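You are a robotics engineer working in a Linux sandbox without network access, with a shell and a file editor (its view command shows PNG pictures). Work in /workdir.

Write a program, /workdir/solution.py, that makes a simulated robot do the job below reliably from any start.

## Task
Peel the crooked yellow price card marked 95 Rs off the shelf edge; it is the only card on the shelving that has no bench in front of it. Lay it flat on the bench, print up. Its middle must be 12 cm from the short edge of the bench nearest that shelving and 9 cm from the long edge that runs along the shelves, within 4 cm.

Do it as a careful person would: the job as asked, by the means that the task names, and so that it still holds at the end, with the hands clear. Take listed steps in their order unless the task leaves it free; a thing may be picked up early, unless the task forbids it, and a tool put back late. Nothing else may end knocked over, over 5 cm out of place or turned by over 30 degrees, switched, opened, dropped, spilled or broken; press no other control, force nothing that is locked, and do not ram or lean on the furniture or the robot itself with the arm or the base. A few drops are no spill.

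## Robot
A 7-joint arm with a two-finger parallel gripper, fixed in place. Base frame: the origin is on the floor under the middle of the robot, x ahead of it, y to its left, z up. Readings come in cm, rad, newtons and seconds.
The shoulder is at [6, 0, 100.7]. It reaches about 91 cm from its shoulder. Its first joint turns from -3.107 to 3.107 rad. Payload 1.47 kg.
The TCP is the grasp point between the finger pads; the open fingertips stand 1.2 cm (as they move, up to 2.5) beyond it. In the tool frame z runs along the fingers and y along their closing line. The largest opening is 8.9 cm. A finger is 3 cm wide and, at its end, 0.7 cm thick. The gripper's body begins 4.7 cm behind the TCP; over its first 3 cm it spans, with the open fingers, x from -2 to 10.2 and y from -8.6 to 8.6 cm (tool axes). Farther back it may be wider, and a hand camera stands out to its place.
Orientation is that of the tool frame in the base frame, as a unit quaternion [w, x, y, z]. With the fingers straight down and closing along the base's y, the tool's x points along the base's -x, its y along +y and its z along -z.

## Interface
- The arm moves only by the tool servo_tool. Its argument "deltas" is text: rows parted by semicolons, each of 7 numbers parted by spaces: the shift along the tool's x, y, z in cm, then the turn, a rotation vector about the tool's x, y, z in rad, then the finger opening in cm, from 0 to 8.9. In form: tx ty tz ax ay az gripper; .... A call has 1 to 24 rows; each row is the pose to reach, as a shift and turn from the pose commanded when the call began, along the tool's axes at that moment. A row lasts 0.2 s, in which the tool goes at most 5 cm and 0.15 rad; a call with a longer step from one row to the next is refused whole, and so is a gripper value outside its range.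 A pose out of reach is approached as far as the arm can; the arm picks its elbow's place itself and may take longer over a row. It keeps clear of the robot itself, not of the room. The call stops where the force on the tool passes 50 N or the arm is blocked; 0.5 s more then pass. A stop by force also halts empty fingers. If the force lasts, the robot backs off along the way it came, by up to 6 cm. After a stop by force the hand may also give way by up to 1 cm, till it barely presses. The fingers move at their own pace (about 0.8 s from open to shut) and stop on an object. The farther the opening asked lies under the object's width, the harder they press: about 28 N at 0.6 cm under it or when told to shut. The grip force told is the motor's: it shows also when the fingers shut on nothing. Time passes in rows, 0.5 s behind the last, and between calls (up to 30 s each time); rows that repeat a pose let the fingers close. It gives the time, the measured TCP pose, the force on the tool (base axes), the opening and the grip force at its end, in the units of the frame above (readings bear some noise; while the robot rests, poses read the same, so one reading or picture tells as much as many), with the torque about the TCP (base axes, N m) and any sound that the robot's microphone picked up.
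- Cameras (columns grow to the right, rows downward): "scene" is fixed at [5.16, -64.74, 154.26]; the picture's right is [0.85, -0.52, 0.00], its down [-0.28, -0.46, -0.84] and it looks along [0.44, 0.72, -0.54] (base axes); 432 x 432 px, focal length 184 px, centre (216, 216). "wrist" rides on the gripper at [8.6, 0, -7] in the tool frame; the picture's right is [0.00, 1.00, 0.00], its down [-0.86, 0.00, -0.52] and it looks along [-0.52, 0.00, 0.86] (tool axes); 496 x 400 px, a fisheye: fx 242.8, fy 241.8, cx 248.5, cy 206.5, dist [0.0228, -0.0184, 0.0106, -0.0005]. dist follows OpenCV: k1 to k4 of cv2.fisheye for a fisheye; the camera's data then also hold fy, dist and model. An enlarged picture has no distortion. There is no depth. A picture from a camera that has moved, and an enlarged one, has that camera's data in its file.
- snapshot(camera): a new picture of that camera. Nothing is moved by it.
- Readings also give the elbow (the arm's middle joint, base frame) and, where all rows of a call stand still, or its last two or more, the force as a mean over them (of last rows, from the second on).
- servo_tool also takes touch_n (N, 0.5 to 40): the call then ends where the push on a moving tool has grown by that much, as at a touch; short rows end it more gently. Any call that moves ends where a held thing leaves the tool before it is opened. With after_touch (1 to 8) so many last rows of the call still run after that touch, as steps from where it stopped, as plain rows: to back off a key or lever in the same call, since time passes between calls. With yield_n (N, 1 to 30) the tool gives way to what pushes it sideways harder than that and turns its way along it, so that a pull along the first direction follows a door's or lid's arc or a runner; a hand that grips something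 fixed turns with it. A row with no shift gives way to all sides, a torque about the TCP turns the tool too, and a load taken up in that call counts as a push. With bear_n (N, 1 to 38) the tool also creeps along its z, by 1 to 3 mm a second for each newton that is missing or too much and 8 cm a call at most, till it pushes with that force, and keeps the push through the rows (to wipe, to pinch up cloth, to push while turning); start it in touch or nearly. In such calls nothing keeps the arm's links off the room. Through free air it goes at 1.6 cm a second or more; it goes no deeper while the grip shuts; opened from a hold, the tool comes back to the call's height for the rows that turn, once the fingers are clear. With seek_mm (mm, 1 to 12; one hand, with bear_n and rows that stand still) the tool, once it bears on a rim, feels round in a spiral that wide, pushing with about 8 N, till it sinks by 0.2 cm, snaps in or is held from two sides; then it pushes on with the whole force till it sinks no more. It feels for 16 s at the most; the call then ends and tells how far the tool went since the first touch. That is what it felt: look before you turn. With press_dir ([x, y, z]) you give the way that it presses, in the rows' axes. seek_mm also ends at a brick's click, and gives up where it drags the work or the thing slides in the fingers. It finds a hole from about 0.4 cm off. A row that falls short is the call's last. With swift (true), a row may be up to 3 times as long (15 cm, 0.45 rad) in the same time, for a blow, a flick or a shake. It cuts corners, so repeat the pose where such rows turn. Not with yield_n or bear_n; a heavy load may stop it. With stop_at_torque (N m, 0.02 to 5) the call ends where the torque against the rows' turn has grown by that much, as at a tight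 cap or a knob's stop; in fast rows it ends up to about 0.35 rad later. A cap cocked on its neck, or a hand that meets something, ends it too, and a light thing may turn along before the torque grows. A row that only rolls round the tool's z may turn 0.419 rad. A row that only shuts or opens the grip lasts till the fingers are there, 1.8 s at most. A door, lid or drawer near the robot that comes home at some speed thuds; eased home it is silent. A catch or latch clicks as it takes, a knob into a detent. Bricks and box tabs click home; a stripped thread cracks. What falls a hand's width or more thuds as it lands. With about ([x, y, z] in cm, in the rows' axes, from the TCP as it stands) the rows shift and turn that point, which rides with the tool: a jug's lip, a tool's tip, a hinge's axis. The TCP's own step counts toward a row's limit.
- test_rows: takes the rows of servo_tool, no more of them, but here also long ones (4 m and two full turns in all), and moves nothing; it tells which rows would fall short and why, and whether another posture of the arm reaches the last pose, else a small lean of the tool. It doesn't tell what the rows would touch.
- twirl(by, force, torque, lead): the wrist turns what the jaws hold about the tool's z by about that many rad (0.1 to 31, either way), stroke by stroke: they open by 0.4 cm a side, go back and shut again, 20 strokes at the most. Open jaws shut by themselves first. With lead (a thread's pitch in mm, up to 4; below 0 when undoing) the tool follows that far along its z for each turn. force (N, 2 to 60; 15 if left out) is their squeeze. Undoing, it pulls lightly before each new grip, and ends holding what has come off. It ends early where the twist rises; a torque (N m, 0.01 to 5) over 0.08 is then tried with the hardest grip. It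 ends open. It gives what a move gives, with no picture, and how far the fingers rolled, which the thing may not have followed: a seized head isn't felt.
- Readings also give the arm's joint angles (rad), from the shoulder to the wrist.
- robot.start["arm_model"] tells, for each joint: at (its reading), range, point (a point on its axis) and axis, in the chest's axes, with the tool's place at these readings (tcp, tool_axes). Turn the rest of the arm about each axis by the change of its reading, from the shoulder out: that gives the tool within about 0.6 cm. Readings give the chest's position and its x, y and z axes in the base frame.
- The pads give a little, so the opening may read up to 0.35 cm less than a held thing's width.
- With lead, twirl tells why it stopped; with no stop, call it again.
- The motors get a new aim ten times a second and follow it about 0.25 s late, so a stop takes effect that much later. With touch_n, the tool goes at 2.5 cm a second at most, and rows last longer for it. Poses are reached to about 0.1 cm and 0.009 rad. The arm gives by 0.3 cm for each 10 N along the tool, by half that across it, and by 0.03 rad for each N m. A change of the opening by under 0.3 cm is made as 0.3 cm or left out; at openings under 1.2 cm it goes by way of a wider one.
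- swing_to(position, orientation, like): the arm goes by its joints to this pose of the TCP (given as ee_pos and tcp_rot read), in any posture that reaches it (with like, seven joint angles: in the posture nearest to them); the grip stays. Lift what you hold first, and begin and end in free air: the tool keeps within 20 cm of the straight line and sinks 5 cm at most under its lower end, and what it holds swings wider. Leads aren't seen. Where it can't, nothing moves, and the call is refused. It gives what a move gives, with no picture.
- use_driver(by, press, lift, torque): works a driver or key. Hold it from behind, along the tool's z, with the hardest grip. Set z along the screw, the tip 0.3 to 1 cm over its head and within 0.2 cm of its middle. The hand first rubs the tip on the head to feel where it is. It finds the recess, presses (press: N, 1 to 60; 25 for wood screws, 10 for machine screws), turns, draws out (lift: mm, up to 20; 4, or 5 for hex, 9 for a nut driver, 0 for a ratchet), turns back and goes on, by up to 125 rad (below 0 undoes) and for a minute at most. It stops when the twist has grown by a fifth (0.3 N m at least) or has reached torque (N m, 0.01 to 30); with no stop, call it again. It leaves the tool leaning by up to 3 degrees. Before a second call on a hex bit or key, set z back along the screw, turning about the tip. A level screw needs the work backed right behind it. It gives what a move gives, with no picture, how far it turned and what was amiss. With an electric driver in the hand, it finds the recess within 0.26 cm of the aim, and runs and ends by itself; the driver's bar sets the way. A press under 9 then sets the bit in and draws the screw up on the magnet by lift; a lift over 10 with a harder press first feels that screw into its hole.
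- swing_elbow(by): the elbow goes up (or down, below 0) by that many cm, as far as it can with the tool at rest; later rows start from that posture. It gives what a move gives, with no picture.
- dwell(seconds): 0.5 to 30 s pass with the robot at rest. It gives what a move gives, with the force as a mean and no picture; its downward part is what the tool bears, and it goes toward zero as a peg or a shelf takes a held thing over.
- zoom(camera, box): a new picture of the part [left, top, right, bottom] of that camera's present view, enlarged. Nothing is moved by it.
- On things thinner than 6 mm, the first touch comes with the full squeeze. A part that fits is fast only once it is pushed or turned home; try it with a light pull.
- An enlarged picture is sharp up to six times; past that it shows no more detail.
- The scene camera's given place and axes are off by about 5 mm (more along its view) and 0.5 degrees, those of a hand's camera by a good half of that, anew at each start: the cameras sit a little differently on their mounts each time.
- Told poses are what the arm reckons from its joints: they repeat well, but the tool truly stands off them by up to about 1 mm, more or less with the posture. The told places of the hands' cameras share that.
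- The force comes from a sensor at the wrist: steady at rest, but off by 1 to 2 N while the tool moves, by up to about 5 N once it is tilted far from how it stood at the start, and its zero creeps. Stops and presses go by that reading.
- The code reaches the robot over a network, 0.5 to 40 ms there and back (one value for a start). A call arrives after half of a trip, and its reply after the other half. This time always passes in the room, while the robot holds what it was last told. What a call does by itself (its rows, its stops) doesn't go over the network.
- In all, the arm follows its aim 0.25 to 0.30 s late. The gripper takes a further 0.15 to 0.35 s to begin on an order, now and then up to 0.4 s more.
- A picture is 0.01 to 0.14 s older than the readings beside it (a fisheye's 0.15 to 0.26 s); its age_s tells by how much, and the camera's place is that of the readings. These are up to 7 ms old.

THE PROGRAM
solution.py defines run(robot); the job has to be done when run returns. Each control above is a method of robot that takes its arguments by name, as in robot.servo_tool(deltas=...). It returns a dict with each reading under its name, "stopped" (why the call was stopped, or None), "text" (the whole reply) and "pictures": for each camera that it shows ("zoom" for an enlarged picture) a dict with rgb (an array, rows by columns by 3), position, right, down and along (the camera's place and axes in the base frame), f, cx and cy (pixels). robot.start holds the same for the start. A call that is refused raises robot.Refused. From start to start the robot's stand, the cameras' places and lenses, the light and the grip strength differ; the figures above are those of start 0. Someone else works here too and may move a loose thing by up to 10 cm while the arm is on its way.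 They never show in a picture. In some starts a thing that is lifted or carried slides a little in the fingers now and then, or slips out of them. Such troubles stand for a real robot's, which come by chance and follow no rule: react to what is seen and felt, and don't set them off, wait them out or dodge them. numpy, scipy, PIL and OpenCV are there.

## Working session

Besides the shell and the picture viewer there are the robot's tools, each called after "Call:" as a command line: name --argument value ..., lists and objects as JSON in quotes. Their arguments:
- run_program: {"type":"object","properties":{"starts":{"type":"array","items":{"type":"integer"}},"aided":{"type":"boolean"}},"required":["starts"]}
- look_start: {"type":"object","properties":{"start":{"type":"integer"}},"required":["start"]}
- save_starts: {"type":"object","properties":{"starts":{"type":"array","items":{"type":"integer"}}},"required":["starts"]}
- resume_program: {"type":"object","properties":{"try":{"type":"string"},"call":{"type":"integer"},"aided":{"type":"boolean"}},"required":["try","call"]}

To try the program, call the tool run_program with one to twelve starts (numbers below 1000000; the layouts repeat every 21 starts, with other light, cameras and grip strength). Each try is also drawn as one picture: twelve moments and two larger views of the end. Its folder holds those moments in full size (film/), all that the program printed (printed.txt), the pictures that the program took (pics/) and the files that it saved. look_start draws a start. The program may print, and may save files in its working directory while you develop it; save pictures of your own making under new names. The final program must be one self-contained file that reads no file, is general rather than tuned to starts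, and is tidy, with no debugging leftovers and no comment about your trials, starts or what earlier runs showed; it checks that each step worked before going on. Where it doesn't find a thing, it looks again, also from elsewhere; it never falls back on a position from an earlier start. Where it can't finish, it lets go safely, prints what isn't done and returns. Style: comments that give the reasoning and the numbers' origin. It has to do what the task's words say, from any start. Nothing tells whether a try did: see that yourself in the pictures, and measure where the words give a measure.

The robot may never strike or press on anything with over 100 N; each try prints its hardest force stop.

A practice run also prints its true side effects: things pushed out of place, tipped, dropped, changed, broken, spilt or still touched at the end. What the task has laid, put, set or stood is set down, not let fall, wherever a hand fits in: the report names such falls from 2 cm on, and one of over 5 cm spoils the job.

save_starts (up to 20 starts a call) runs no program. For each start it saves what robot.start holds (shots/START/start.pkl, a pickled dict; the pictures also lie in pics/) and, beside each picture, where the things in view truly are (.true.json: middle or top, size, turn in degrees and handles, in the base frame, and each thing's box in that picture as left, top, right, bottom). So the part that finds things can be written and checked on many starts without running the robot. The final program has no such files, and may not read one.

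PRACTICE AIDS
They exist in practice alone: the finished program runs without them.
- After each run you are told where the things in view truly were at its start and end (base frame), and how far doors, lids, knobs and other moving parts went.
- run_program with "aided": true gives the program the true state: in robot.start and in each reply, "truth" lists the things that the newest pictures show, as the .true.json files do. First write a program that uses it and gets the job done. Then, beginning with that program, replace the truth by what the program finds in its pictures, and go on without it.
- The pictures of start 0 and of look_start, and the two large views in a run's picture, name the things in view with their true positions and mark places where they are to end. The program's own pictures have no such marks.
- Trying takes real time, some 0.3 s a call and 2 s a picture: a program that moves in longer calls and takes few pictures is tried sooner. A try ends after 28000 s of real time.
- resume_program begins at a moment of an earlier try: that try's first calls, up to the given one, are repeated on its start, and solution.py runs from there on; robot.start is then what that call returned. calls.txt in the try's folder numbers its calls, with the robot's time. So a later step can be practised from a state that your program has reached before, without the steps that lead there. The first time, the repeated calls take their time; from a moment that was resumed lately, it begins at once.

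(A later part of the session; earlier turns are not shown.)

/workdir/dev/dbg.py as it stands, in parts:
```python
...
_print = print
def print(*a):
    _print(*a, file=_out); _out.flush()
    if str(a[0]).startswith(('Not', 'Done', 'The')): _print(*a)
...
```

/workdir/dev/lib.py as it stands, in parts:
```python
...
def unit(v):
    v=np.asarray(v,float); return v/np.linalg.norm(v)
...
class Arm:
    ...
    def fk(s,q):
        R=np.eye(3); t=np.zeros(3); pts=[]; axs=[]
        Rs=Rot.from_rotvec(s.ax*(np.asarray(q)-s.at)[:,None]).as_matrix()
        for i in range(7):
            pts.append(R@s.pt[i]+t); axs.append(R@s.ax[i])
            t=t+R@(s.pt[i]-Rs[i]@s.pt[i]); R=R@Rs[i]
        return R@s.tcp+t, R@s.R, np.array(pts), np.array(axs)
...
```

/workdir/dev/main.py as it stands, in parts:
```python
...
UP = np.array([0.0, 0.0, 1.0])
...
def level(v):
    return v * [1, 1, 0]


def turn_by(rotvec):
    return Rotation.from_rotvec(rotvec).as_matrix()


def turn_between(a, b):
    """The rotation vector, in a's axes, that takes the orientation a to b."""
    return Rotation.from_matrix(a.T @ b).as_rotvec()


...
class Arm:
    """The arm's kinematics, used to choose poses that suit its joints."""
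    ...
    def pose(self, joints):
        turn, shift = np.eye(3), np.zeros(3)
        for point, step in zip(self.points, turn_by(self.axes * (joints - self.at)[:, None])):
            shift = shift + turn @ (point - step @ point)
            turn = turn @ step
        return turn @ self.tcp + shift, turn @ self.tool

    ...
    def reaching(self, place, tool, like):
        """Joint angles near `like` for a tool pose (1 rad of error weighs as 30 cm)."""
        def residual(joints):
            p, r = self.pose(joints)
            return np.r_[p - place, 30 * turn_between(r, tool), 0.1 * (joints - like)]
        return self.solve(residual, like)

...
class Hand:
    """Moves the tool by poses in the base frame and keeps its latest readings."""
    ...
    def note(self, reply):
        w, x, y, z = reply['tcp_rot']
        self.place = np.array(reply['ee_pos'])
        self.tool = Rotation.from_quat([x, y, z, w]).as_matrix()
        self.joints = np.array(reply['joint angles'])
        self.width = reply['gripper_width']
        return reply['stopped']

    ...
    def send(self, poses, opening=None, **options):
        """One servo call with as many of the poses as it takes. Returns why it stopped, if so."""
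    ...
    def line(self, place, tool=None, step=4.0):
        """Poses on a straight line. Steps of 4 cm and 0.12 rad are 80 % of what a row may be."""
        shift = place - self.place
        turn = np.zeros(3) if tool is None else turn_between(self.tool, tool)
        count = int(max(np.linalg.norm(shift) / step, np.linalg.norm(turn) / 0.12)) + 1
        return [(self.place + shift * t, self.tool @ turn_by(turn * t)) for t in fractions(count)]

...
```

```bash
cd /workdir && grep -l swing_to dev/*.py; grep -h swing_to dev/*.py | cut -c1-220 | head; python3 - <<'EOF'
import pickle, glob, numpy as np
np.set_printoptions(precision=2, suppress=True, linewidth=200)
for s in sorted(int(p.split('/')[1]) for p in glob.glob('shots/*/start.pkl')):
    d = pickle.load(open(f'shots/{s}/start.pkl','rb'))
    print(s, s%21, np.round(d['ee_pos']), np.array(d['joint angles']))
print(np.array(d['arm_model']['range']).T)
EOF
cat dev/clear.py | head -60
```

```text
dev/lib.py
        return s.take(s.robot.swing_to(position=[float(v) for v in p],orientation=R2q(R),**kw))
0 0 [ 38.  27. 112.] [ 0.71 -0.17 -0.01  1.78  0.    1.53 -2.44]
1 1 [ 39.   1. 105.] [ 1.24 -0.87 -0.81  2.24 -0.58  1.59 -2.51]
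2 2 [ 47. -25. 109.] [-0.53  0.   -0.03  1.7   0.    1.44  2.58]
3 3 [ 47. -26. 103.] [-0.51  0.01 -0.06  1.85  0.    1.28  2.57]
4 4 [ 39. -25. 106.] [-0.69 -0.22  0.04  2.02  0.01  1.34  2.49]
5 5 [ 39.  -1. 108.] [ 1.42 -1.03 -0.82  2.12 -0.7   1.8  -2.41]
6 6 [ 44. -30. 104.] [-0.62  0.02 -0.05  1.81  0.    1.31  2.47]
7 7 [ 35. -21. 111.] [-0.63 -0.4  -0.01  2.03 -0.    1.52  2.51]
8 8 [ 42.  20. 107.] [ 1.19 -0.29 -0.58  2.   -0.16  1.39 -2.48]
9 9 [ 45.  10. 104.] [ 0.98 -0.32 -0.63  2.09 -0.19  1.32 -2.72]
10 10 [ 43.   6. 104.] [ 1.41 -0.73 -0.92  2.17 -0.56  1.49 -2.45]
11 11 [ 28. -25. 104.] [-0.83 -0.51 -0.02  2.31 -0.01  1.34  2.3 ]
12 12 [ 34.  12. 112.] [ 1.15 -0.66 -0.46  2.09 -0.28  1.66 -2.39]
13 13 [ 38.  -3. 108.] [-1.47 -1.01  0.79  2.15  0.67  1.78  2.33]
14 14 [ 38.  11. 105.] [ 1.23 -0.65 -0.65  2.23 -0.38  1.46 -2.42]
15 15 [ 42. -28. 102.] [-0.7  -0.09  0.04  1.99  0.    1.24  2.48]
16 16 [ 43. -32. 103.] [-0.65  0.03 -0.06  1.82  0.    1.29  2.43]
17 17 [ 37.  12. 107.] [ 1.22 -0.64 -0.62  2.19 -0.36  1.51 -2.42]
18 18 [ 25.  30. 109.] [ 0.98 -0.41  0.01  2.09  0.    1.47 -2.15]
19 19 [ 38. -32. 111.] [-0.21 -0.11 -0.54  1.73 -0.05  1.5   2.4 ]
21 0 [ 47. -25. 107.] [-0.53  0.01 -0.02  1.75  0.    1.38  2.59]
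22 1 [ 45.   1. 105.] [ 1.4  -0.76 -0.99  2.07 -0.61  1.56 -2.56]
23 2 [ 38.   9. 107.] [ 1.19 -0.67 -0.65  2.2  -0.38  1.51 -2.46]
24 3 [ 44.  -6. 103.] [ 1.29 -0.88 -1.02  2.13 -0.71  1.58 -2.65]
25 4 [ 36.  29. 108.] [ 0.72 -0.21  0.04  1.93  0.01  1.42 -2.38]
26 5 [ 30.  34. 106.] [ 0.96 -0.21  0.01  1.99  0.    1.36 -2.17]
27 6 [ 43. -12. 109.] [-0.59 -0.31  0.23  2.    0.07  1.45  2.76]
28 7 [ 35.  40. 112.] [ 0.94  0.08  0.01  1.52  0.    1.54 -2.2 ]
29 8 [ 35.  30. 112.] [ 0.8  -0.18 -0.    1.8  -0.    1.53 -2.35]
30 9 [ 37.  -5. 111.] [-1.85 -1.22  0.72  2.04  0.78  2.06  2.01]
31 10 [ 39.  36. 107.] [ 0.8   0.04  0.02  1.69 -0.    1.41 -2.31]
32 11 [ 38.  19. 109.] [ 1.08 -0.42 -0.43  2.06 -0.17  1.47 -2.44]
33 12 [ 51.  -1. 102.] [ 1.58 -0.61 -1.28  1.94 -0.59  1.43 -2.69]
34 13 [ 38.  -8. 109.] [-1.76 -1.08  0.81  2.09  0.73  1.86  2.09]
35 14 [ 39.  25. 111.] [ 0.76 -0.21 -0.1   1.85 -0.02  1.5  -2.48]
36 15 [ 42. -10. 110.] [-1.65 -0.75  0.9   1.96  0.56  1.68  2.31]
37 16 [ 41. -15. 103.] [-0.65 -0.34  0.2   2.19  0.07  1.29  2.66]
38 17 [ 36. -16. 106.] [-1.06 -0.54  0.42  2.23  0.21  1.42  2.42]
39 18 [ 53.   6. 105.] [ 1.8  -0.49 -1.39  1.82 -0.48  1.44 -2.64]
[[-3.05 -2.02 -3.05 -0.05 -3.05 -1.66 -3.05]
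 [ 3.05  2.06  3.05  3.16  3.05  3.11  3.05]]
import sys,glob,re,pickle; sys.path.insert(0,'dev')
from lib import *
arm=Arm(pickle.load(open('shots/0/start.pkl','rb')))
u=unit([1,-1,0]); n=unit([1,1,0])
for d in sorted(glob.glob('runs/%s_start*'%sys.argv[1]),key=lambda s:int(s.split('start')[1])):
    L=open(d+'/log.txt').read().splitlines()
    c=[np.array(re.search(r'\[(.*?)\]',l)[1].split(),float) for l in L if l.startswith('CARDFIT') and not l.startswith('CARDFIT 1')]
    if not c: continue
    c=c[0]; bot=c+[-14.9,-45.1,0]; Q=[(l.split()[0],np.array(re.search(r'q\[(.*?)\]',l)[1].split(),float)) for l in L if ' q[' in l]
    best={'arm-shelf':(99,''),'arm-bottle':(99,''),'cam-shelf':(99,''),'hand-bottle':(99,''),'box-shelf':(99,'')}
    for (a,q0),(b,q1) in zip(Q[1:],Q[2:]):
        for t in np.linspace(0,1,5):
            p,R,P,_=arm.fk(q0+(q1-q0)*t)
            pts=np.vstack([np.linspace(P[3],P[5],12),np.linspace(P[5],P[6],4),np.linspace(P[6],p-R[:,2]*14,4)])
            cam=p+np.array([[11,0,-7],[11,0,-14]])@R.T; box=p+np.array([[-7,3,-15],[-7,-3,-15],[0,6,-7],[0,-6,-7]])@R.T
            def db(x): return np.hypot(np.linalg.norm(x[:,:2]-bot[:2],axis=1),np.maximum(0,x[:,2]-104)).min()
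            for k,v in (('arm-shelf',((c-pts)@n).min()),('arm-bottle',db(pts)),('cam-shelf',((c-cam)@n).min()),('box-shelf',((c-box)@n).min()),('hand-bottle',db(np.vstack([cam,box,p+R[:,2]*2])))):
                if v<best[k][0]: best[k]=(v,b[:14])
    print(d[9:],' '.join('%s %.1f %s;'%(k,*v) for k,v in best.items()))
```

```bash
cd /workdir && cat > dev/x7.py <<'EOF'

Arm.__init__ = lambda s, st: None
def _run(robot):
    hand = Hand(robot)
    _print(hand.place, hand.joints, robot.start['elbow'])
EOF
cat dev/main.py dev/dbg.py dev/x7.py > solution.py
```

```text
(no output)
```

Call:
resume_program --try "027_start1005" --call 54

```text
start 1005: the program ran to its end; ended at 76 s after 0 calls; force stops 0; side effects: card end is still touched; card end doesn't lie flat; picture: runs/029_start1005/film.png
truly, at the start (base frame, cm): price card middle [64.1, 34.8, 125.3], turned -45.0 degrees; pricing bench top top [104.7, -43.8, 80.0], turned -45.0 degrees; toilet cleaner bottle middle [63.8, 50.7, 100.0], turned -35.0 degrees; nozzle cap middle [62.6, 51.5, 110.8], turned -35.0 degrees; bath cleaner bottle middle [40.8, 71.0, 100.0], turned -48.0 degrees; nozzle cap middle [39.8, 72.0, 110.8], turned -48.0 degrees; bath cleaner bottle middle [52.0, 75.9, 100.0], turned -37.0 degrees; nozzle cap middle [50.9, 76.7, 110.8], turned -37.0 degrees
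truly, at the end (base frame, cm): price card middle [75.8, 7.3, 87.4], turned 5.0 degrees; hand wash pouch middle [97.8, 14.0, 103.1], turned -43.0 degrees; blank price card middle [92.1, -13.9, 84.4], turned -45.0 degrees; price card middle [88.6, -17.5, 84.4], turned -45.0 degrees; spray bottle middle [49.1, -10.2, 93.5], turned -25.0 degrees; price card middle [100.4, -1.4, 86.8], turned -45.0 degrees; card block middle [88.4, -17.6, 81.3], turned -45.0 degrees; sponge middle [60.1, -20.5, 81.6]; spray bottle trigger middle [45.8, -8.7, 102.5], turned to -0.0 degrees (shut 0.0, open 20.0); price card middle [95.8, 3.2, 125.5], turned -45.0 degrees; stock card middle [75.7, -34.6, 80.0], turned -45.0 degrees
truly, parts that move: spray bottle trigger turns from 0 (shut) to 20 (open) degrees: -0 at the start, -0 to -0 on the way, -0 at the end
[73.05  5.3  91.6 ] [-2.52 -0.5   2.58  1.86  0.76  0.3   0.99] [22.2, 8.12, 124.3]
```

Call:
resume_program --try "027_start1005" --call 64

```text
start 1005: the program ran to its end; ended at 99 s after 0 calls; force stops 0; side effects: none; picture: runs/030_start1005/film.png
truly, at the start (base frame, cm): price card middle [64.1, 34.8, 125.3], turned -45.0 degrees; pricing bench top top [104.7, -43.8, 80.0], turned -45.0 degrees; toilet cleaner bottle middle [63.8, 50.7, 100.0], turned -35.0 degrees; nozzle cap middle [62.6, 51.5, 110.8], turned -35.0 degrees; bath cleaner bottle middle [40.8, 71.0, 100.0], turned -48.0 degrees; nozzle cap middle [39.8, 72.0, 110.8], turned -48.0 degrees; bath cleaner bottle middle [52.0, 75.9, 100.0], turned -37.0 degrees; nozzle cap middle [50.9, 76.7, 110.8], turned -37.0 degrees
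truly, at the end (base frame, cm): price card middle [74.8, 7.0, 80.0], turned 6.0 degrees; pricing bench top top [104.7, -43.8, 80.0], turned -45.0 degrees; spray bottle middle [49.1, -10.2, 93.5], turned -25.0 degrees; sponge middle [60.1, -20.5, 81.6]; card block middle [88.4, -17.6, 81.3], turned -45.0 degrees; hand wash pouch middle [97.8, 14.0, 103.1], turned -43.0 degrees; stock card middle [75.7, -34.6, 80.0], turned -45.0 degrees
truly, parts that move: spray bottle trigger turns from 0 (shut) to 20 (open) degrees: -0 at the start, -0 to -0 on the way, -0 at the end
[70.26  4.93 85.27] [-2.63 -0.93  2.4   1.18  0.58  1.33  1.26] [30.2, 9.52, 115.2]
```

```bash
cd /workdir && sed -n 38,56p runs/027_start1005/calls.txt | tr '\n' ';'; echo; for r in 022_start27 022_start26 022_start28; do echo $r; grep -E '^(peel|glide<set|move<set|feel<set|keep_elbow_up<(move|glide) t(5[5-9]|[6-9][0-9]|1[0-9][0-9])|lower_flat|move<measure|move<pinch|feel<pinch)' runs/$r/log.txt | sed -E 's/ CARD.*//; s/F\[[^]]*\]//; s/ w[0-9./]+//; s/ +/ /g; s/stopped.*//; s/keep_elbow_up<[a-z_]*/ELB/' | tail -20; done
```

```text
38 46.6 s dwell;39 46.6 s snapshot;40 46.6 s zoom;41 48.1 s servo_tool;42 49.2 s swing_elbow;43 51.7 s servo_tool;44 53.3 s servo_tool;45 56.9 s servo_tool;46 59.7 s servo_tool;47 62.9 s servo_tool;48 63.7 s swing_elbow;49 66.7 s servo_tool;50 69.7 s servo_tool;51 71.5 s servo_tool;52 73.4 s servo_tool;53 74.4 s swing_elbow;54 75.8 s servo_tool;55 76.8 s swing_elbow;56 81.0 s servo_tool;
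022_start27
move<measure_card t57.4 p[ 42.83 24.66 118.87] q[-0.9 -0.52 1.89 2.11 -1.41 1.8 -0.96] 
move<pinch t61.8 p[ 51.57 33.2 118.86] q[-1.63 -0.58 2.57 1.67 -1.62 1.86 -1.06] 
feel<pinch t65.5 p[ 54.6 30.03 121.19] q[-1.73 -0.49 2.61 1.71 -1.71 1.82 -1.07] 
peel<take_off t70.7 p[ 52.9 27.84 121.22] q[-1.62 -0.2 2.56 2.07 -1.93 1.74 -0.9 ] 
peel<take_off t73.5 p[ 45.83 20.86 121.18] q[-1.5 0.16 2.57 2.44 -2. 1.97 -0.94] 
glide<set_on_edge t76.6 p[ 49.3 14.04 119.19] q[-1.52 0.11 2.46 2.05 -1.44 1.84 -0.68] 
glide<set_on_edge t79.7 p[ 52.38 7.84 117.45] q[-1.59 0.02 2.23 1.74 -0.99 1.71 -0.33] 
glide<set_on_edge t83.5 p[ 55.12 2.44 115.82] q[-1.84 0.05 2.21 1.65 -0.66 1.53 0.24] 
glide<set_on_edge t86.7 p[ 57.43 -2.37 114.45] q[-1.9 0.17 2.09 1.71 -0.49 1.31 0.92] 
glide<set_on_edge t91.5 p[ 59.2 -5.92 113.54] q[-2.1 0.37 2.17 1.93 -0.47 0.94 1.6 ] 
glide<set_on_edge t95.0 p[ 59.4 -6.36 113.29] q[-2.29 0.38 2.28 2.05 -0.36 0.75 1.68] 
move<set_on_edge t98.0 p[65.37 -0.96 98.33] q[-2.29 -0.12 2.28 2.16 0.31 0.31 1.3 ] 
move<set_on_edge t99.4 p[65.37 -1.02 91.81] q[-2.51 -0.24 2.54 2.19 0.65 0.17 1.02] 
feel<set_on_edge t104.6 p[65.39 -0.98 88.29] q[-2.5 -0.35 2.56 2.16 1.03 0.14 0.71] 
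lower_flat<lay_down t111.6 p[63.03 -1.12 83.7 ] q[-2.4 -0.46 2.39 2.12 0.78 0.4 0.97] 
lower_flat<lay_down t113.4 p[63.2 -1.06 83.82] q[-2.38 -0.5 2.33 2.05 0.7 0.54 1.04] 
lower_flat<lay_down t120.5 p[63.47 -1.08 82.95] q[-2.52 -0.74 2.32 1.62 0.56 1.13 1.19] 
022_start26
move<measure_card t43.1 p[ 46.06 28.21 118.36] q[ 0.75 0.35 0.43 1.96 -1.85 2.28 -1.02] 
move<pinch t46.8 p[ 54.87 36.84 118.64] q[ 0.85 0.68 0.29 1.45 -2.06 2.14 -1.22] 
feel<pinch t50.2 p[ 58.09 33.67 121.05] q[ 0.78 0.61 0.27 1.49 -2.07 2.05 -1.22] 
peel<take_off t55.2 p[ 56.43 31.57 121.09] q[ 0.7 0.32 0.29 1.89 -2.09 1.84 -1. ] 
peel<take_off t57.9 p[ 49.36 24.52 121.09] q[ 0.7 0.02 0.31 2.26 -1.98 1.85 -0.92] 
glide<set_on_edge t61.0 p[ 53.41 16.89 118.94] q[ 0.61 0.07 0.26 1.84 -1.35 1.74 -0.49] 
glide<set_on_edge t64.0 p[ 57.26 9.9 116.86] q[ 0.42 0.06 0.11 1.59 -0.81 1.52 0.03] 
glide<set_on_edge t67.1 p[ 60.76 3.39 114.98] q[ 0.23 -0.02 -0.06 1.66 -0.29 1.17 0.63] 
glide<set_on_edge t69.8 p[ 63.96 -2.53 113.17] q[ 0.1 -0.09 -0.16 1.92 0.11 0.71 1.37] 
move<set_on_edge t71.6 p[69.77 3.1 98.22] q[ 0.16 0.21 -0.11 2. 0.11 0.33 1.45] 
move<set_on_edge t73.0 p[69.73 2.98 91.7 ] q[ 0.12 0.32 -0.07 2.06 0.18 0.16 1.39] 
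feel<set_on_edge t77.1 p[69.71 3. 88.27] q[ 0.09 0.39 -0.03 2.07 0.22 0.08 1.36] 
lower_flat<lay_down t84.5 p[67.49 2.82 83.61] q[ 0.16 0.45 -0.12 1.98 0.15 0.36 1.42] 
lower_flat<lay_down t86.2 p[67.47 2.8 83.6 ] q[ 0.16 0.47 -0.12 1.9 0.14 0.48 1.43] 
lower_flat<lay_down t93.2 p[67.91 2.84 82.93] q[ 0.15 0.73 -0.14 1.39 0.1 1.12 1.48] 
022_start28
move<measure_card t45.6 p[ 49.73 31.71 118.83] q[ 0.56 0.57 0.67 1.75 -2.11 2.38 -1.15] 
move<pinch t49.6 p[ 58.46 40.5 118.76] q[ 0.82 0.9 0.38 1.12 -2.24 2.11 -1.37] 
feel<pinch t53.1 p[ 61.55 37.28 121.13] q[ 0.75 0.83 0.36 1.17 -2.23 2.03 -1.35] 
peel<take_off t58.5 p[ 59.9 35.11 121.21] q[ 0.59 0.51 0.44 1.67 -2.21 1.87 -1.1 ] 
peel<take_off t61.3 p[ 52.84 28.05 121.13] q[ 0.55 0.19 0.47 2.08 -2.05 1.89 -0.97] 
glide<set_on_edge t64.4 p[ 56.74 20.5 118.87] q[ 0.45 0.24 0.48 1.67 -1.45 1.79 -0.53] 
glide<set_on_edge t67.4 p[ 60.38 13.48 116.94] q[ 0.24 0.22 0.4 1.42 -0.92 1.6 -0.01] 
glide<set_on_edge t70.4 p[ 63.64 7.16 115.01] q[ 0. 0.12 0.27 1.5 -0.38 1.24 0.59] 
glide<set_on_edge t73.6 p[ 66.69 1.21 113.4 ] q[-0.13 0.02 0.14 1.78 0.07 0.77 1.31] 
glide<set_on_edge t74.4 p[ 66.96 0.74 113.31] q[-0.14 0.01 0.13 1.8 0.11 0.72 1.38] 
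move<set_on_edge t76.3 p[72.94 6.21 98.2 ] q[-0.08 0.32 0.18 1.85 -0.08 0.36 1.59] 
move<set_on_edge t77.7 p[72.85 6.13 91.75] q[-0.05 0.41 0.14 1.92 -0.11 0.2 1.61] 
feel<set_on_edge t81.9 p[72.9 6.2 88.22] q[-0.03 0.48 0.11 1.93 -0.12 0.12 1.62] 
lower_flat<lay_down t88.9 p[70.6 5.88 83.65] q[-0.05 0.55 0.15 1.83 -0.14 0.41 1.62] 
lower_flat<lay_down t90.5 p[70.58 5.9 83.6 ] q[-0.04 0.56 0.14 1.76 -0.14 0.52 1.63] 
lower_flat<lay_down t97.5 p[71.05 5.96 82.87] q[ 0.01 0.86 0.13 1.16 -0.11 1.22 1.59] 
```

Call:
resume_program --try "027_start1005" --call 51

```text
start 1005: the program ran to its end; ended at 71 s after 0 calls; force stops 0; side effects: card end is still touched; card end doesn't lie flat; picture: runs/031_start1005/film.png
truly, at the start (base frame, cm): price card middle [64.1, 34.8, 125.3], turned -45.0 degrees; pricing bench top top [104.7, -43.8, 80.0], turned -45.0 degrees; toilet cleaner bottle middle [63.8, 50.7, 100.0], turned -35.0 degrees; nozzle cap middle [62.6, 51.5, 110.8], turned -35.0 degrees; bath cleaner bottle middle [40.8, 71.0, 100.0], turned -48.0 degrees; nozzle cap middle [39.8, 72.0, 110.8], turned -48.0 degrees; bath cleaner bottle middle [52.0, 75.9, 100.0], turned -37.0 degrees; nozzle cap middle [50.9, 76.7, 110.8], turned -37.0 degrees
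truly, at the end (base frame, cm): price card middle [69.9, 2.0, 108.9], turned 5.0 degrees; pricing bench top top [104.7, -43.8, 80.0], turned -45.0 degrees; spray bottle trigger middle [45.8, -8.7, 102.5], turned to -0.0 degrees (shut 0.0, open 20.0); spray bottle middle [49.1, -10.2, 93.5], turned -25.0 degrees; price card middle [95.8, 3.2, 125.5], turned -45.0 degrees; hand wash pouch middle [97.8, 14.0, 103.1], turned -43.0 degrees; sponge middle [60.1, -20.5, 81.6]; price card middle [85.0, -21.0, 84.4], turned -45.0 degrees; price card middle [88.6, -17.5, 84.4], turned -45.0 degrees; blank price card middle [92.1, -13.9, 84.4], turned -45.0 degrees; card block middle [88.4, -17.6, 81.3], turned -45.0 degrees; bleach bottle middle [95.7, 17.7, 140.8], turned -31.0 degrees; price card middle [100.4, -1.4, 86.8], turned -45.0 degrees; toilet cleaner bottle middle [76.6, 36.1, 138.8], turned -37.0 degrees
truly, parts that move: spray bottle trigger turns from 0 (shut) to 20 (open) degrees: -0 at the start, -0 to -0 on the way, -0 at the end
[ 67.13  -0.17 113.19] [-1.99 -0.05  1.95  1.79  0.18  0.74  1.33] [11.9, 1.12, 129.9]
```

```bash
cd /workdir && cp dev/main.py dev/main_v2.py && sed -n '/^class Arm/,/^class [B-Z]/p' dev/lib.py | head -30; cat > dev/x8.py <<'EOF'

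import time
def _run(robot):
    hand = Hand(robot)
    hand.send(hand.line(level(hand.place) + 122 * UP))
    def sw(j):
        p, t = hand.arm.pose(j); x, y, z, w = Rotation.from_matrix(t).as_quat()
        try:
            r = robot.swing_to(position=p.tolist(), orientation=[w, x, y, z], like=j.tolist())
        except robot.Refused as e:
            _print('REFUSED', e); return
        hand.note(r); _print(j, '->', hand.joints, hand.place - p, np.linalg.norm(turn_between(t, hand.tool)), r['clock']); _print(r['text'][:230].replace('\n', ' | '))
    _print(hand.joints)
    sw(np.array([0.28, -0.69, -0.21, 1.83, -0.06, 1.21, -2.8]))
    sw(np.array([0.04, -0.19, -0.04, 1.77, 0.41, 1.28, -1.45]))
    sw(np.array([0.03, 0.0, -0.05, 1.82, 0.11, 0.72, 1.38]))
EOF
cat dev/main.py dev/dbg.py dev/x8.py > solution.py
```

```text
class Arm:
    def __init__(s,start):
        m=start['arm_model']
        C=np.array(start['chest axes']).T; c=np.array(start['chest position'])
        s.at=np.array(m['at']); s.rng=np.array(m['range'])
        s.pt=np.array(m['point'])@C.T+c; s.ax=np.array(m['axis'])@C.T
        s.ax/=np.linalg.norm(s.ax,axis=1)[:,None]
        s.tcp=C@np.array(m['tcp'])+c; s.R=Rot.from_matrix(C@np.array(m['tool_axes']).T).as_matrix()
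    def fk(s,q):
        R=np.eye(3); t=np.zeros(3); pts=[]; axs=[]
        Rs=Rot.from_rotvec(s.ax*(np.asarray(q)-s.at)[:,None]).as_matrix()
        for i in range(7):
            pts.append(R@s.pt[i]+t); axs.append(R@s.ax[i])
            t=t+R@(s.pt[i]-Rs[i]@s.pt[i]); R=R@Rs[i]
        return R@s.tcp+t, R@s.R, np.array(pts), np.array(axs)
    def ik(s,p,R,q0,w=0.02):
        lo,hi=s.rng[:,0]+.03,s.rng[:,1]-.03
        def res(q):
            P,Q,_,_=s.fk(q)
            return np.r_[P-p,30*Rot.from_matrix(Q@R.T).as_rotvec(),w*(q-q0)]
        r=least_squares(res,np.clip(q0,lo+1e-3,hi-1e-3),bounds=(lo,hi),max_nfev=100)
        return r.x,np.linalg.norm(r.fun[:6])
class Hand:
```

Call:
run_program --starts '[101,39]' --aided true

```text
start 101: the program ran to its end; ended at 15 s after 4 calls; force stops 0; side effects: card end doesn't lie flat; picture: runs/032_start101/film.png
truly, at the start (base frame, cm): price card middle [60.5, 31.3, 125.3], turned -45.0 degrees; pricing bench top top [101.1, -47.3, 80.0], turned -45.0 degrees; spray bottle trigger middle [42.3, -12.2, 102.5], turned to -0.0 degrees (shut 0.0, open 20.0); spray bottle middle [45.6, -13.8, 93.5], turned -25.0 degrees; sponge middle [56.6, -24.0, 81.6]; price card middle [81.5, -24.5, 84.4], turned -45.0 degrees; price card middle [85.0, -21.0, 84.4], turned -45.0 degrees; card block middle [84.9, -21.2, 81.3], turned -45.0 degrees; blank price card middle [88.6, -17.5, 84.4], turned -45.0 degrees; stock card middle [72.1, -38.2, 80.0], turned -45.0 degrees
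truly, at the end (base frame, cm): price card middle [60.5, 31.3, 125.3], turned -45.0 degrees; pricing bench top top [101.1, -47.3, 80.0], turned -45.0 degrees; price card middle [92.2, -0.4, 125.5], turned -45.0 degrees; hand wash pouch middle [94.3, 10.4, 103.1], turned -43.0 degrees; spray bottle middle [45.6, -13.8, 93.5], turned -25.0 degrees; bleach bottle middle [92.2, 14.2, 140.8], turned -31.0 degrees; price card middle [85.0, -21.0, 84.4], turned -45.0 degrees; blank price card middle [88.6, -17.5, 84.4], turned -45.0 degrees; price card middle [96.8, -5.0, 86.8], turned -45.0 degrees; price card middle [81.5, -24.5, 84.4], turned -45.0 degrees; sponge middle [56.6, -24.0, 81.6]; toilet cleaner bottle middle [73.1, 32.5, 138.8], turned -37.0 degrees; card block middle [84.9, -21.2, 81.3], turned -45.0 degrees
truly, parts that move: spray bottle trigger turns from 0 (shut) to 20 (open) degrees: -0 at the start, -0 to -0 on the way, -0 at the end
[-2.36 -0.56  1.48  1.07  0.64  2.04  2.57]
[ 0.28 -0.69 -0.21  1.83 -0.06  1.21 -2.8 ] -> [ 0.28 -0.69 -0.21  1.83 -0.06  1.21 -2.8 ] [ 0.01 -0.04  0.01] 0.002892707074918894 8.4
clock: 8.4 | ee_pos: [43.0, -1.57, 135.23] | tcp_rot: [0.361, 0.129, 0.916, 0.117] | force: [-0.1, 0.3, -0.2] | ft_torque: [-0.02, -0.04, -0.03] | gripper_width: 8.88 | grasp_force: 0.1 | joint angles: [0.278, -0.688, -0.211, 1.829, -0.058, 1.2
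[ 0.04 -0.19 -0.04  1.77  0.41  1.28 -1.45] -> [ 0.13 -0.19 -0.11  1.77  0.39  1.27 -1.43] [ 0.03  0.04 -0.04] 0.004876547679266732 10.6
clock: 10.6 | ee_pos: [54.15, 8.52, 118.1] | tcp_rot: [-0.063, 0.747, 0.618, 0.239] | force: [0.0, 0.2, 0.0] | ft_torque: [-0.02, 0.0, 0.0] | gripper_width: 8.88 | grasp_force: 0.2 | joint angles: [0.126, -0.19, -0.113, 1.772, 0.391, 1.274, -1.
[ 0.03  0.   -0.05  1.82  0.11  0.72  1.38] -> [-0.03 -0.    0.01  1.82  0.1   0.72  1.39] [-0.02 -0.01 -0.  ] 0.005304440444748263 14.5
clock: 14.5 | ee_pos: [66.6, -0.05, 113.08] | tcp_rot: [-0.222, 0.71, -0.636, 0.203] | force: [0.3, 0.1, -0.3] | ft_torque: [-0.01, 0.01, -0.02] | gripper_width: 8.88 | grasp_force: 0.0 | joint angles: [-0.031, -0.002, 0.012, 1.824, 0.105, 0.71

start 39: the program ran to its end; ended at 11 s after 4 calls; force stops 0; side effects: card end doesn't lie flat; picture: runs/032_start39/film.png
truly, at the start (base frame, cm): price card middle [64.1, 34.8, 125.3], turned -45.0 degrees; spray bottle trigger middle [45.8, -8.7, 102.5], turned to -0.0 degrees (shut 0.0, open 20.0); spray bottle middle [49.1, -10.2, 93.5], turned -25.0 degrees; sponge middle [60.1, -20.5, 81.6]
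truly, at the end (base frame, cm): price card middle [64.1, 34.8, 125.3], turned -45.0 degrees; spray bottle trigger middle [45.8, -8.7, 102.5], turned to -0.0 degrees (shut 0.0, open 20.0); spray bottle middle [49.1, -10.2, 93.5], turned -25.0 degrees; price card middle [95.8, 3.2, 125.5], turned -45.0 degrees; hand wash pouch middle [97.8, 14.0, 103.1], turned -43.0 degrees; sponge middle [60.1, -20.5, 81.6]; price card middle [85.0, -21.0, 84.4], turned -45.0 degrees; price card middle [88.6, -17.5, 84.4], turned -45.0 degrees; blank price card middle [92.1, -13.9, 84.4], turned -45.0 degrees; card block middle [88.4, -17.6, 81.3], turned -45.0 degrees; bleach bottle middle [95.7, 17.7, 140.8], turned -31.0 degrees; price card middle [100.4, -1.4, 86.8], turned -45.0 degrees; toilet cleaner bottle middle [76.6, 36.1, 138.8], turned -37.0 degrees
truly, parts that move: spray bottle trigger turns from 0 (shut) to 20 (open) degrees: -0 at the start, -0 to -0 on the way, -0 at the end
[ 2.27 -0.42 -1.65  1.1  -0.46  1.96 -2.72]
[ 0.28 -0.69 -0.21  1.83 -0.06  1.21 -2.8 ] -> [ 0.29 -0.69 -0.21  1.83 -0.07  1.21 -2.79] [ 0.03  0.03 -0.03] 0.0018322285488829215 4.6
clock: 4.6 | ee_pos: [43.01, -1.49, 135.18] | tcp_rot: [0.363, 0.129, 0.915, 0.117] | force: [1.3, 2.2, 1.2] | ft_torque: [-0.25, 0.27, -0.2] | gripper_width: 8.87 | grasp_force: 0.0 | joint angles: [0.295, -0.693, -0.215, 1.833, -0.072, 1.208,
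[ 0.04 -0.19 -0.04  1.77  0.41  1.28 -1.45] -> [ 0.06 -0.19 -0.06  1.77  0.41  1.28 -1.44] [0.02 0.02 0.05] 0.0025209336615631146 7.1
clock: 7.1 | ee_pos: [54.12, 8.5, 118.18] | tcp_rot: [-0.062, 0.746, 0.619, 0.238] | force: [0.2, 1.6, 0.7] | ft_torque: [-0.25, 0.06, -0.05] | gripper_width: 8.87 | grasp_force: 0.1 | joint angles: [0.061, -0.192, -0.058, 1.77, 0.405, 1.278, -
[ 0.03  0.   -0.05  1.82  0.11  0.72  1.38] -> [-0.09 -0.    0.07  1.82  0.11  0.72  1.39] [0.01 0.05 0.02] 0.005096530016082275 11.0
clock: 11.0 | ee_pos: [66.61, 0.04, 113.1] | tcp_rot: [-0.223, 0.709, -0.637, 0.202] | force: [0.7, 1.7, 1.2] | ft_torque: [-0.22, 0.2, -0.14] | gripper_width: 8.87 | grasp_force: 0.1 | joint angles: [-0.087, -0.002, 0.068, 1.822, 0.108, 0.717,
```

```bash
cd /workdir && cat > dev/paths.py <<'EOF'
import sys, glob, pickle, json, numpy as np
sys.path.insert(0, 'dev')
import lib, main as M
np.set_printoptions(precision=2, suppress=True, linewidth=200)
st0 = pickle.load(open('shots/0/start.pkl', 'rb'))
arm = lib.Arm(st0); A = M.Arm(st0)
n = M.unit([1, 1, 0]); u = M.unit([1, -1, 0])
def clear(q0, q1, c):
    bot = c + [-14.9, -45.1, 0]; out = np.full(5, 99.0); p0 = arm.fk(q0)[0]; p1 = arm.fk(q1)[0]; dev = 0; zmin = 999
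    for t in np.linspace(0, 1, 41):
        p, R, P, _ = arm.fk(q0 + (q1 - q0) * t)
        pts = np.vstack([np.linspace(P[3], P[5], 12), np.linspace(P[5], P[6], 4), np.linspace(P[6], p - R[:, 2] * 14, 4)])
        hand = p + np.array([[11, 0, -7], [11, 0, -14], [-7, 3, -15], [-7, -3, -15], [0, 8.6, -7], [0, -8.6, -7], [0, 5, 1.5], [0, -5, 1.5]]) @ R.T
        db = lambda x: np.hypot(np.linalg.norm(x[:, :2] - bot[:2], axis=1), np.maximum(0, x[:, 2] - 104)).min()
        out[:4] = np.minimum(out[:4], [((c - pts) @ n).min(), ((c - hand) @ n).min(), db(pts), db(hand)])
        d = p1 - p0; s = np.clip((p - p0) @ d / (d @ d + 1e-9), 0, 1); dev = max(dev, np.linalg.norm(p - p0 - s * d)); zmin = min(zmin, p[2])
    return 'armshelf %5.1f handshelf %5.1f armbottle %5.1f handbottle %5.1f dev %4.1f sink %4.1f' % (*out[:4], dev, min(p0[2], p1[2]) - zmin)
def servo(q, p, R):
    p0, R0 = A.pose(q); w = M.turn_between(R0, R)
    for t in np.linspace(0, 1, 12)[1:]:
        q = A.reaching(p0 + (p - p0) * t, R0 @ M.turn_by(w * t), q)
    return q
if __name__ == '__main__':
    survey = np.array([0.28, -0.69, -0.21, 1.83, -0.06, 1.21, -2.8])
    for s in sorted(int(p.split('/')[1]) for p in glob.glob('shots/*/start.pkl')):
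        d = pickle.load(open(f'shots/{s}/start.pkl', 'rb'))
        T = [t for f in glob.glob(f'shots/{s}/**/*.true.json', recursive=True) for t in (lambda j: j if isinstance(j, list) else j.get('things', j.get('truth', [])))(json.load(open(f)))]
        cs = [t['centre'] for t in T if t['name'] == 'price card' and t['centre'][1] > 20]
        c = np.array(cs[0]) if cs else np.array([57, 27.8, 125.3])
        q = np.array(d['joint angles']); p, R = A.pose(q); q = servo(q, M.level(p) + 120 * M.UP, R)
        print('%2d %4.1f' % (s, c[0]), np.round(p[:2]), q[[0, 2, 6]], clear(q, survey, c))
EOF
python3 dev/paths.py
```

```text
 0 57.0 [38. 28.] [ 0.71 -0.01 -2.44] armshelf  13.4 handshelf   6.3 armbottle  44.4 handbottle  30.7 dev  3.6 sink  0.0
 1 64.1 [39.  1.] [ 1.32 -0.72 -2.59] armshelf  41.4 handshelf  34.3 armbottle  33.6 handbottle  18.8 dev  0.4 sink  0.0
 2 60.5 [ 47. -25.] [-0.53 -0.03  2.58] armshelf  42.1 handshelf  29.4 armbottle  32.1 handbottle  15.9 dev  3.1 sink  0.0
 3 57.0 [ 47. -26.] [-0.52 -0.06  2.56] armshelf  37.3 handshelf  24.7 armbottle  31.6 handbottle  15.6 dev  3.2 sink  0.0
 4 64.1 [ 39. -25.] [-0.69  0.04  2.5 ] armshelf  48.5 handshelf  35.9 armbottle  34.7 handbottle  19.9 dev  2.9 sink  0.0
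 5 60.6 [39. -1.] [ 1.51 -0.75 -2.49] armshelf  38.0 handshelf  30.9 armbottle  33.3 handbottle  17.7 dev  1.8 sink  0.0
 6 57.0 [ 44. -30.] [-0.62 -0.05  2.47] armshelf  38.0 handshelf  25.5 armbottle  32.7 handbottle  16.6 dev  3.8 sink  0.0
 7 64.1 [ 35. -21.] [-0.63 -0.01  2.51] armshelf  48.7 handshelf  35.9 armbottle  35.1 handbottle  20.6 dev  2.7 sink  0.0
 8 60.5 [42. 20.] [ 1.2  -0.6  -2.54] armshelf  21.3 handshelf  14.2 armbottle  40.9 handbottle  26.7 dev  3.4 sink  0.0
 9 57.0 [45. 10.] [ 1.   -0.63 -2.78] armshelf  20.9 handshelf  13.8 armbottle  39.7 handbottle  25.9 dev  2.3 sink  0.0
10 64.1 [43.  6.] [ 1.51 -0.86 -2.55] armshelf  35.5 handshelf  28.4 armbottle  34.9 handbottle  19.6 dev  0.8 sink  0.0
11 60.6 [ 28. -25.] [-0.83 -0.01  2.3 ] armshelf  43.7 handshelf  30.9 armbottle  36.1 handbottle  20.5 dev  4.0 sink  0.0
12 57.0 [34. 12.] [ 1.17 -0.45 -2.42] armshelf  27.2 handshelf  20.2 armbottle  41.9 handbottle  28.0 dev  2.4 sink  0.0
13 64.1 [38. -3.] [-1.55  0.72  2.4 ] armshelf  44.8 handshelf  35.9 armbottle  32.9 handbottle  18.4 dev  5.3 sink  0.0
14 60.5 [38. 11.] [ 1.28 -0.6  -2.48] armshelf  30.0 handshelf  23.0 armbottle  39.4 handbottle  25.0 dev  1.9 sink  0.0
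15 57.0 [ 42. -28.] [-0.7   0.04  2.48] armshelf  38.2 handshelf  25.8 armbottle  31.8 handbottle  15.5 dev  3.3 sink  0.0
16 64.1 [ 43. -32.] [-0.66 -0.06  2.42] armshelf  48.2 handshelf  35.9 armbottle  36.7 handbottle  22.6 dev  4.1 sink  0.0
17 60.5 [37. 11.] [ 1.26 -0.58 -2.47] armshelf  30.3 handshelf  23.3 armbottle  39.5 handbottle  25.1 dev  1.9 sink  0.0
18 64.1 [25. 30.] [ 0.98  0.01 -2.15] armshelf  31.0 handshelf  23.9 armbottle  44.0 handbottle  28.6 dev  5.8 sink  0.0
19 60.5 [ 38. -32.] [-0.23 -0.56  2.35] armshelf  43.7 handshelf  30.9 armbottle  35.4 handbottle  21.0 dev  4.4 sink  0.0
21 57.0 [ 47. -25.] [-0.53 -0.02  2.59] armshelf  36.9 handshelf  24.3 armbottle  31.4 handbottle  15.6 dev  3.1 sink  0.0
22 64.1 [45.  1.] [ 1.52 -0.96 -2.67] armshelf  37.8 handshelf  30.7 armbottle  32.2 handbottle  16.3 dev  0.8 sink  0.0
23 60.5 [38.  9.] [ 1.24 -0.61 -2.52] armshelf  31.4 handshelf  24.4 armbottle  38.5 handbottle  24.0 dev  1.6 sink  0.0
24 57.0 [44. -6.] [ 1.42 -0.94 -2.77] armshelf  33.3 handshelf  25.9 armbottle  32.0 handbottle  15.8 dev  1.0 sink  0.0
25 64.1 [36. 29.] [ 0.72  0.04 -2.38] armshelf  23.9 handshelf  16.8 armbottle  43.8 handbottle  28.4 dev  4.0 sink  0.0
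26 60.5 [30. 34.] [ 0.96  0.01 -2.17] armshelf  19.5 handshelf  12.4 armbottle  44.2 handbottle  29.6 dev  5.8 sink  0.0
27 57.0 [ 43. -12.] [-0.6   0.23  2.78] armshelf  35.8 handshelf  23.7 armbottle  30.5 handbottle  14.5 dev  1.6 sink  0.0
28 64.1 [35. 40.] [ 0.94  0.01 -2.2 ] armshelf  16.7 handshelf   9.6 armbottle  44.6 handbottle  29.3 dev  6.4 sink  0.0
29 60.6 [35. 30.] [ 0.8  -0.   -2.35] armshelf  18.8 handshelf  11.8 armbottle  44.0 handbottle  29.4 dev  4.3 sink  0.0
30 57.0 [37. -5.] [-1.93  0.67  2.08] armshelf  33.7 handshelf  25.9 armbottle  32.8 handbottle  17.0 dev  9.1 sink  0.0
31 64.1 [39. 36.] [ 0.81  0.02 -2.31] armshelf  16.6 handshelf   9.5 armbottle  44.5 handbottle  29.2 dev  5.2 sink  0.0
32 60.5 [38. 19.] [ 1.1  -0.42 -2.48] armshelf  25.1 handshelf  18.0 armbottle  41.5 handbottle  27.1 dev  3.0 sink  0.0
33 57.0 [51. -1.] [ 1.84 -1.37 -2.8 ] armshelf  24.3 handshelf  17.2 armbottle  35.1 handbottle  20.6 dev  2.7 sink  0.0
34 64.1 [38. -8.] [-1.85  0.75  2.17] armshelf  46.7 handshelf  35.9 armbottle  32.0 handbottle  18.4 dev  6.6 sink  0.0
35 60.5 [39. 25.] [ 0.76 -0.11 -2.49] armshelf  19.9 handshelf  12.8 armbottle  43.4 handbottle  28.8 dev  3.2 sink  0.0
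36 57.0 [ 42. -10.] [-1.73  0.89  2.38] armshelf  35.5 handshelf  25.5 armbottle  30.8 handbottle  14.7 dev  3.0 sink  0.0
37 64.1 [ 41. -15.] [-0.66  0.19  2.68] armshelf  47.5 handshelf  34.8 armbottle  31.6 handbottle  16.8 dev  1.7 sink  0.0
38 60.6 [ 36. -16.] [-1.09  0.4   2.46] armshelf  43.7 handshelf  30.9 armbottle  31.8 handbottle  17.9 dev  1.3 sink  0.0
39 64.1 [53.  6.] [ 2.15 -1.58 -2.71] armshelf  28.4 handshelf  21.3 armbottle  33.2 handbottle  17.6 dev  4.1 sink  0.0
```

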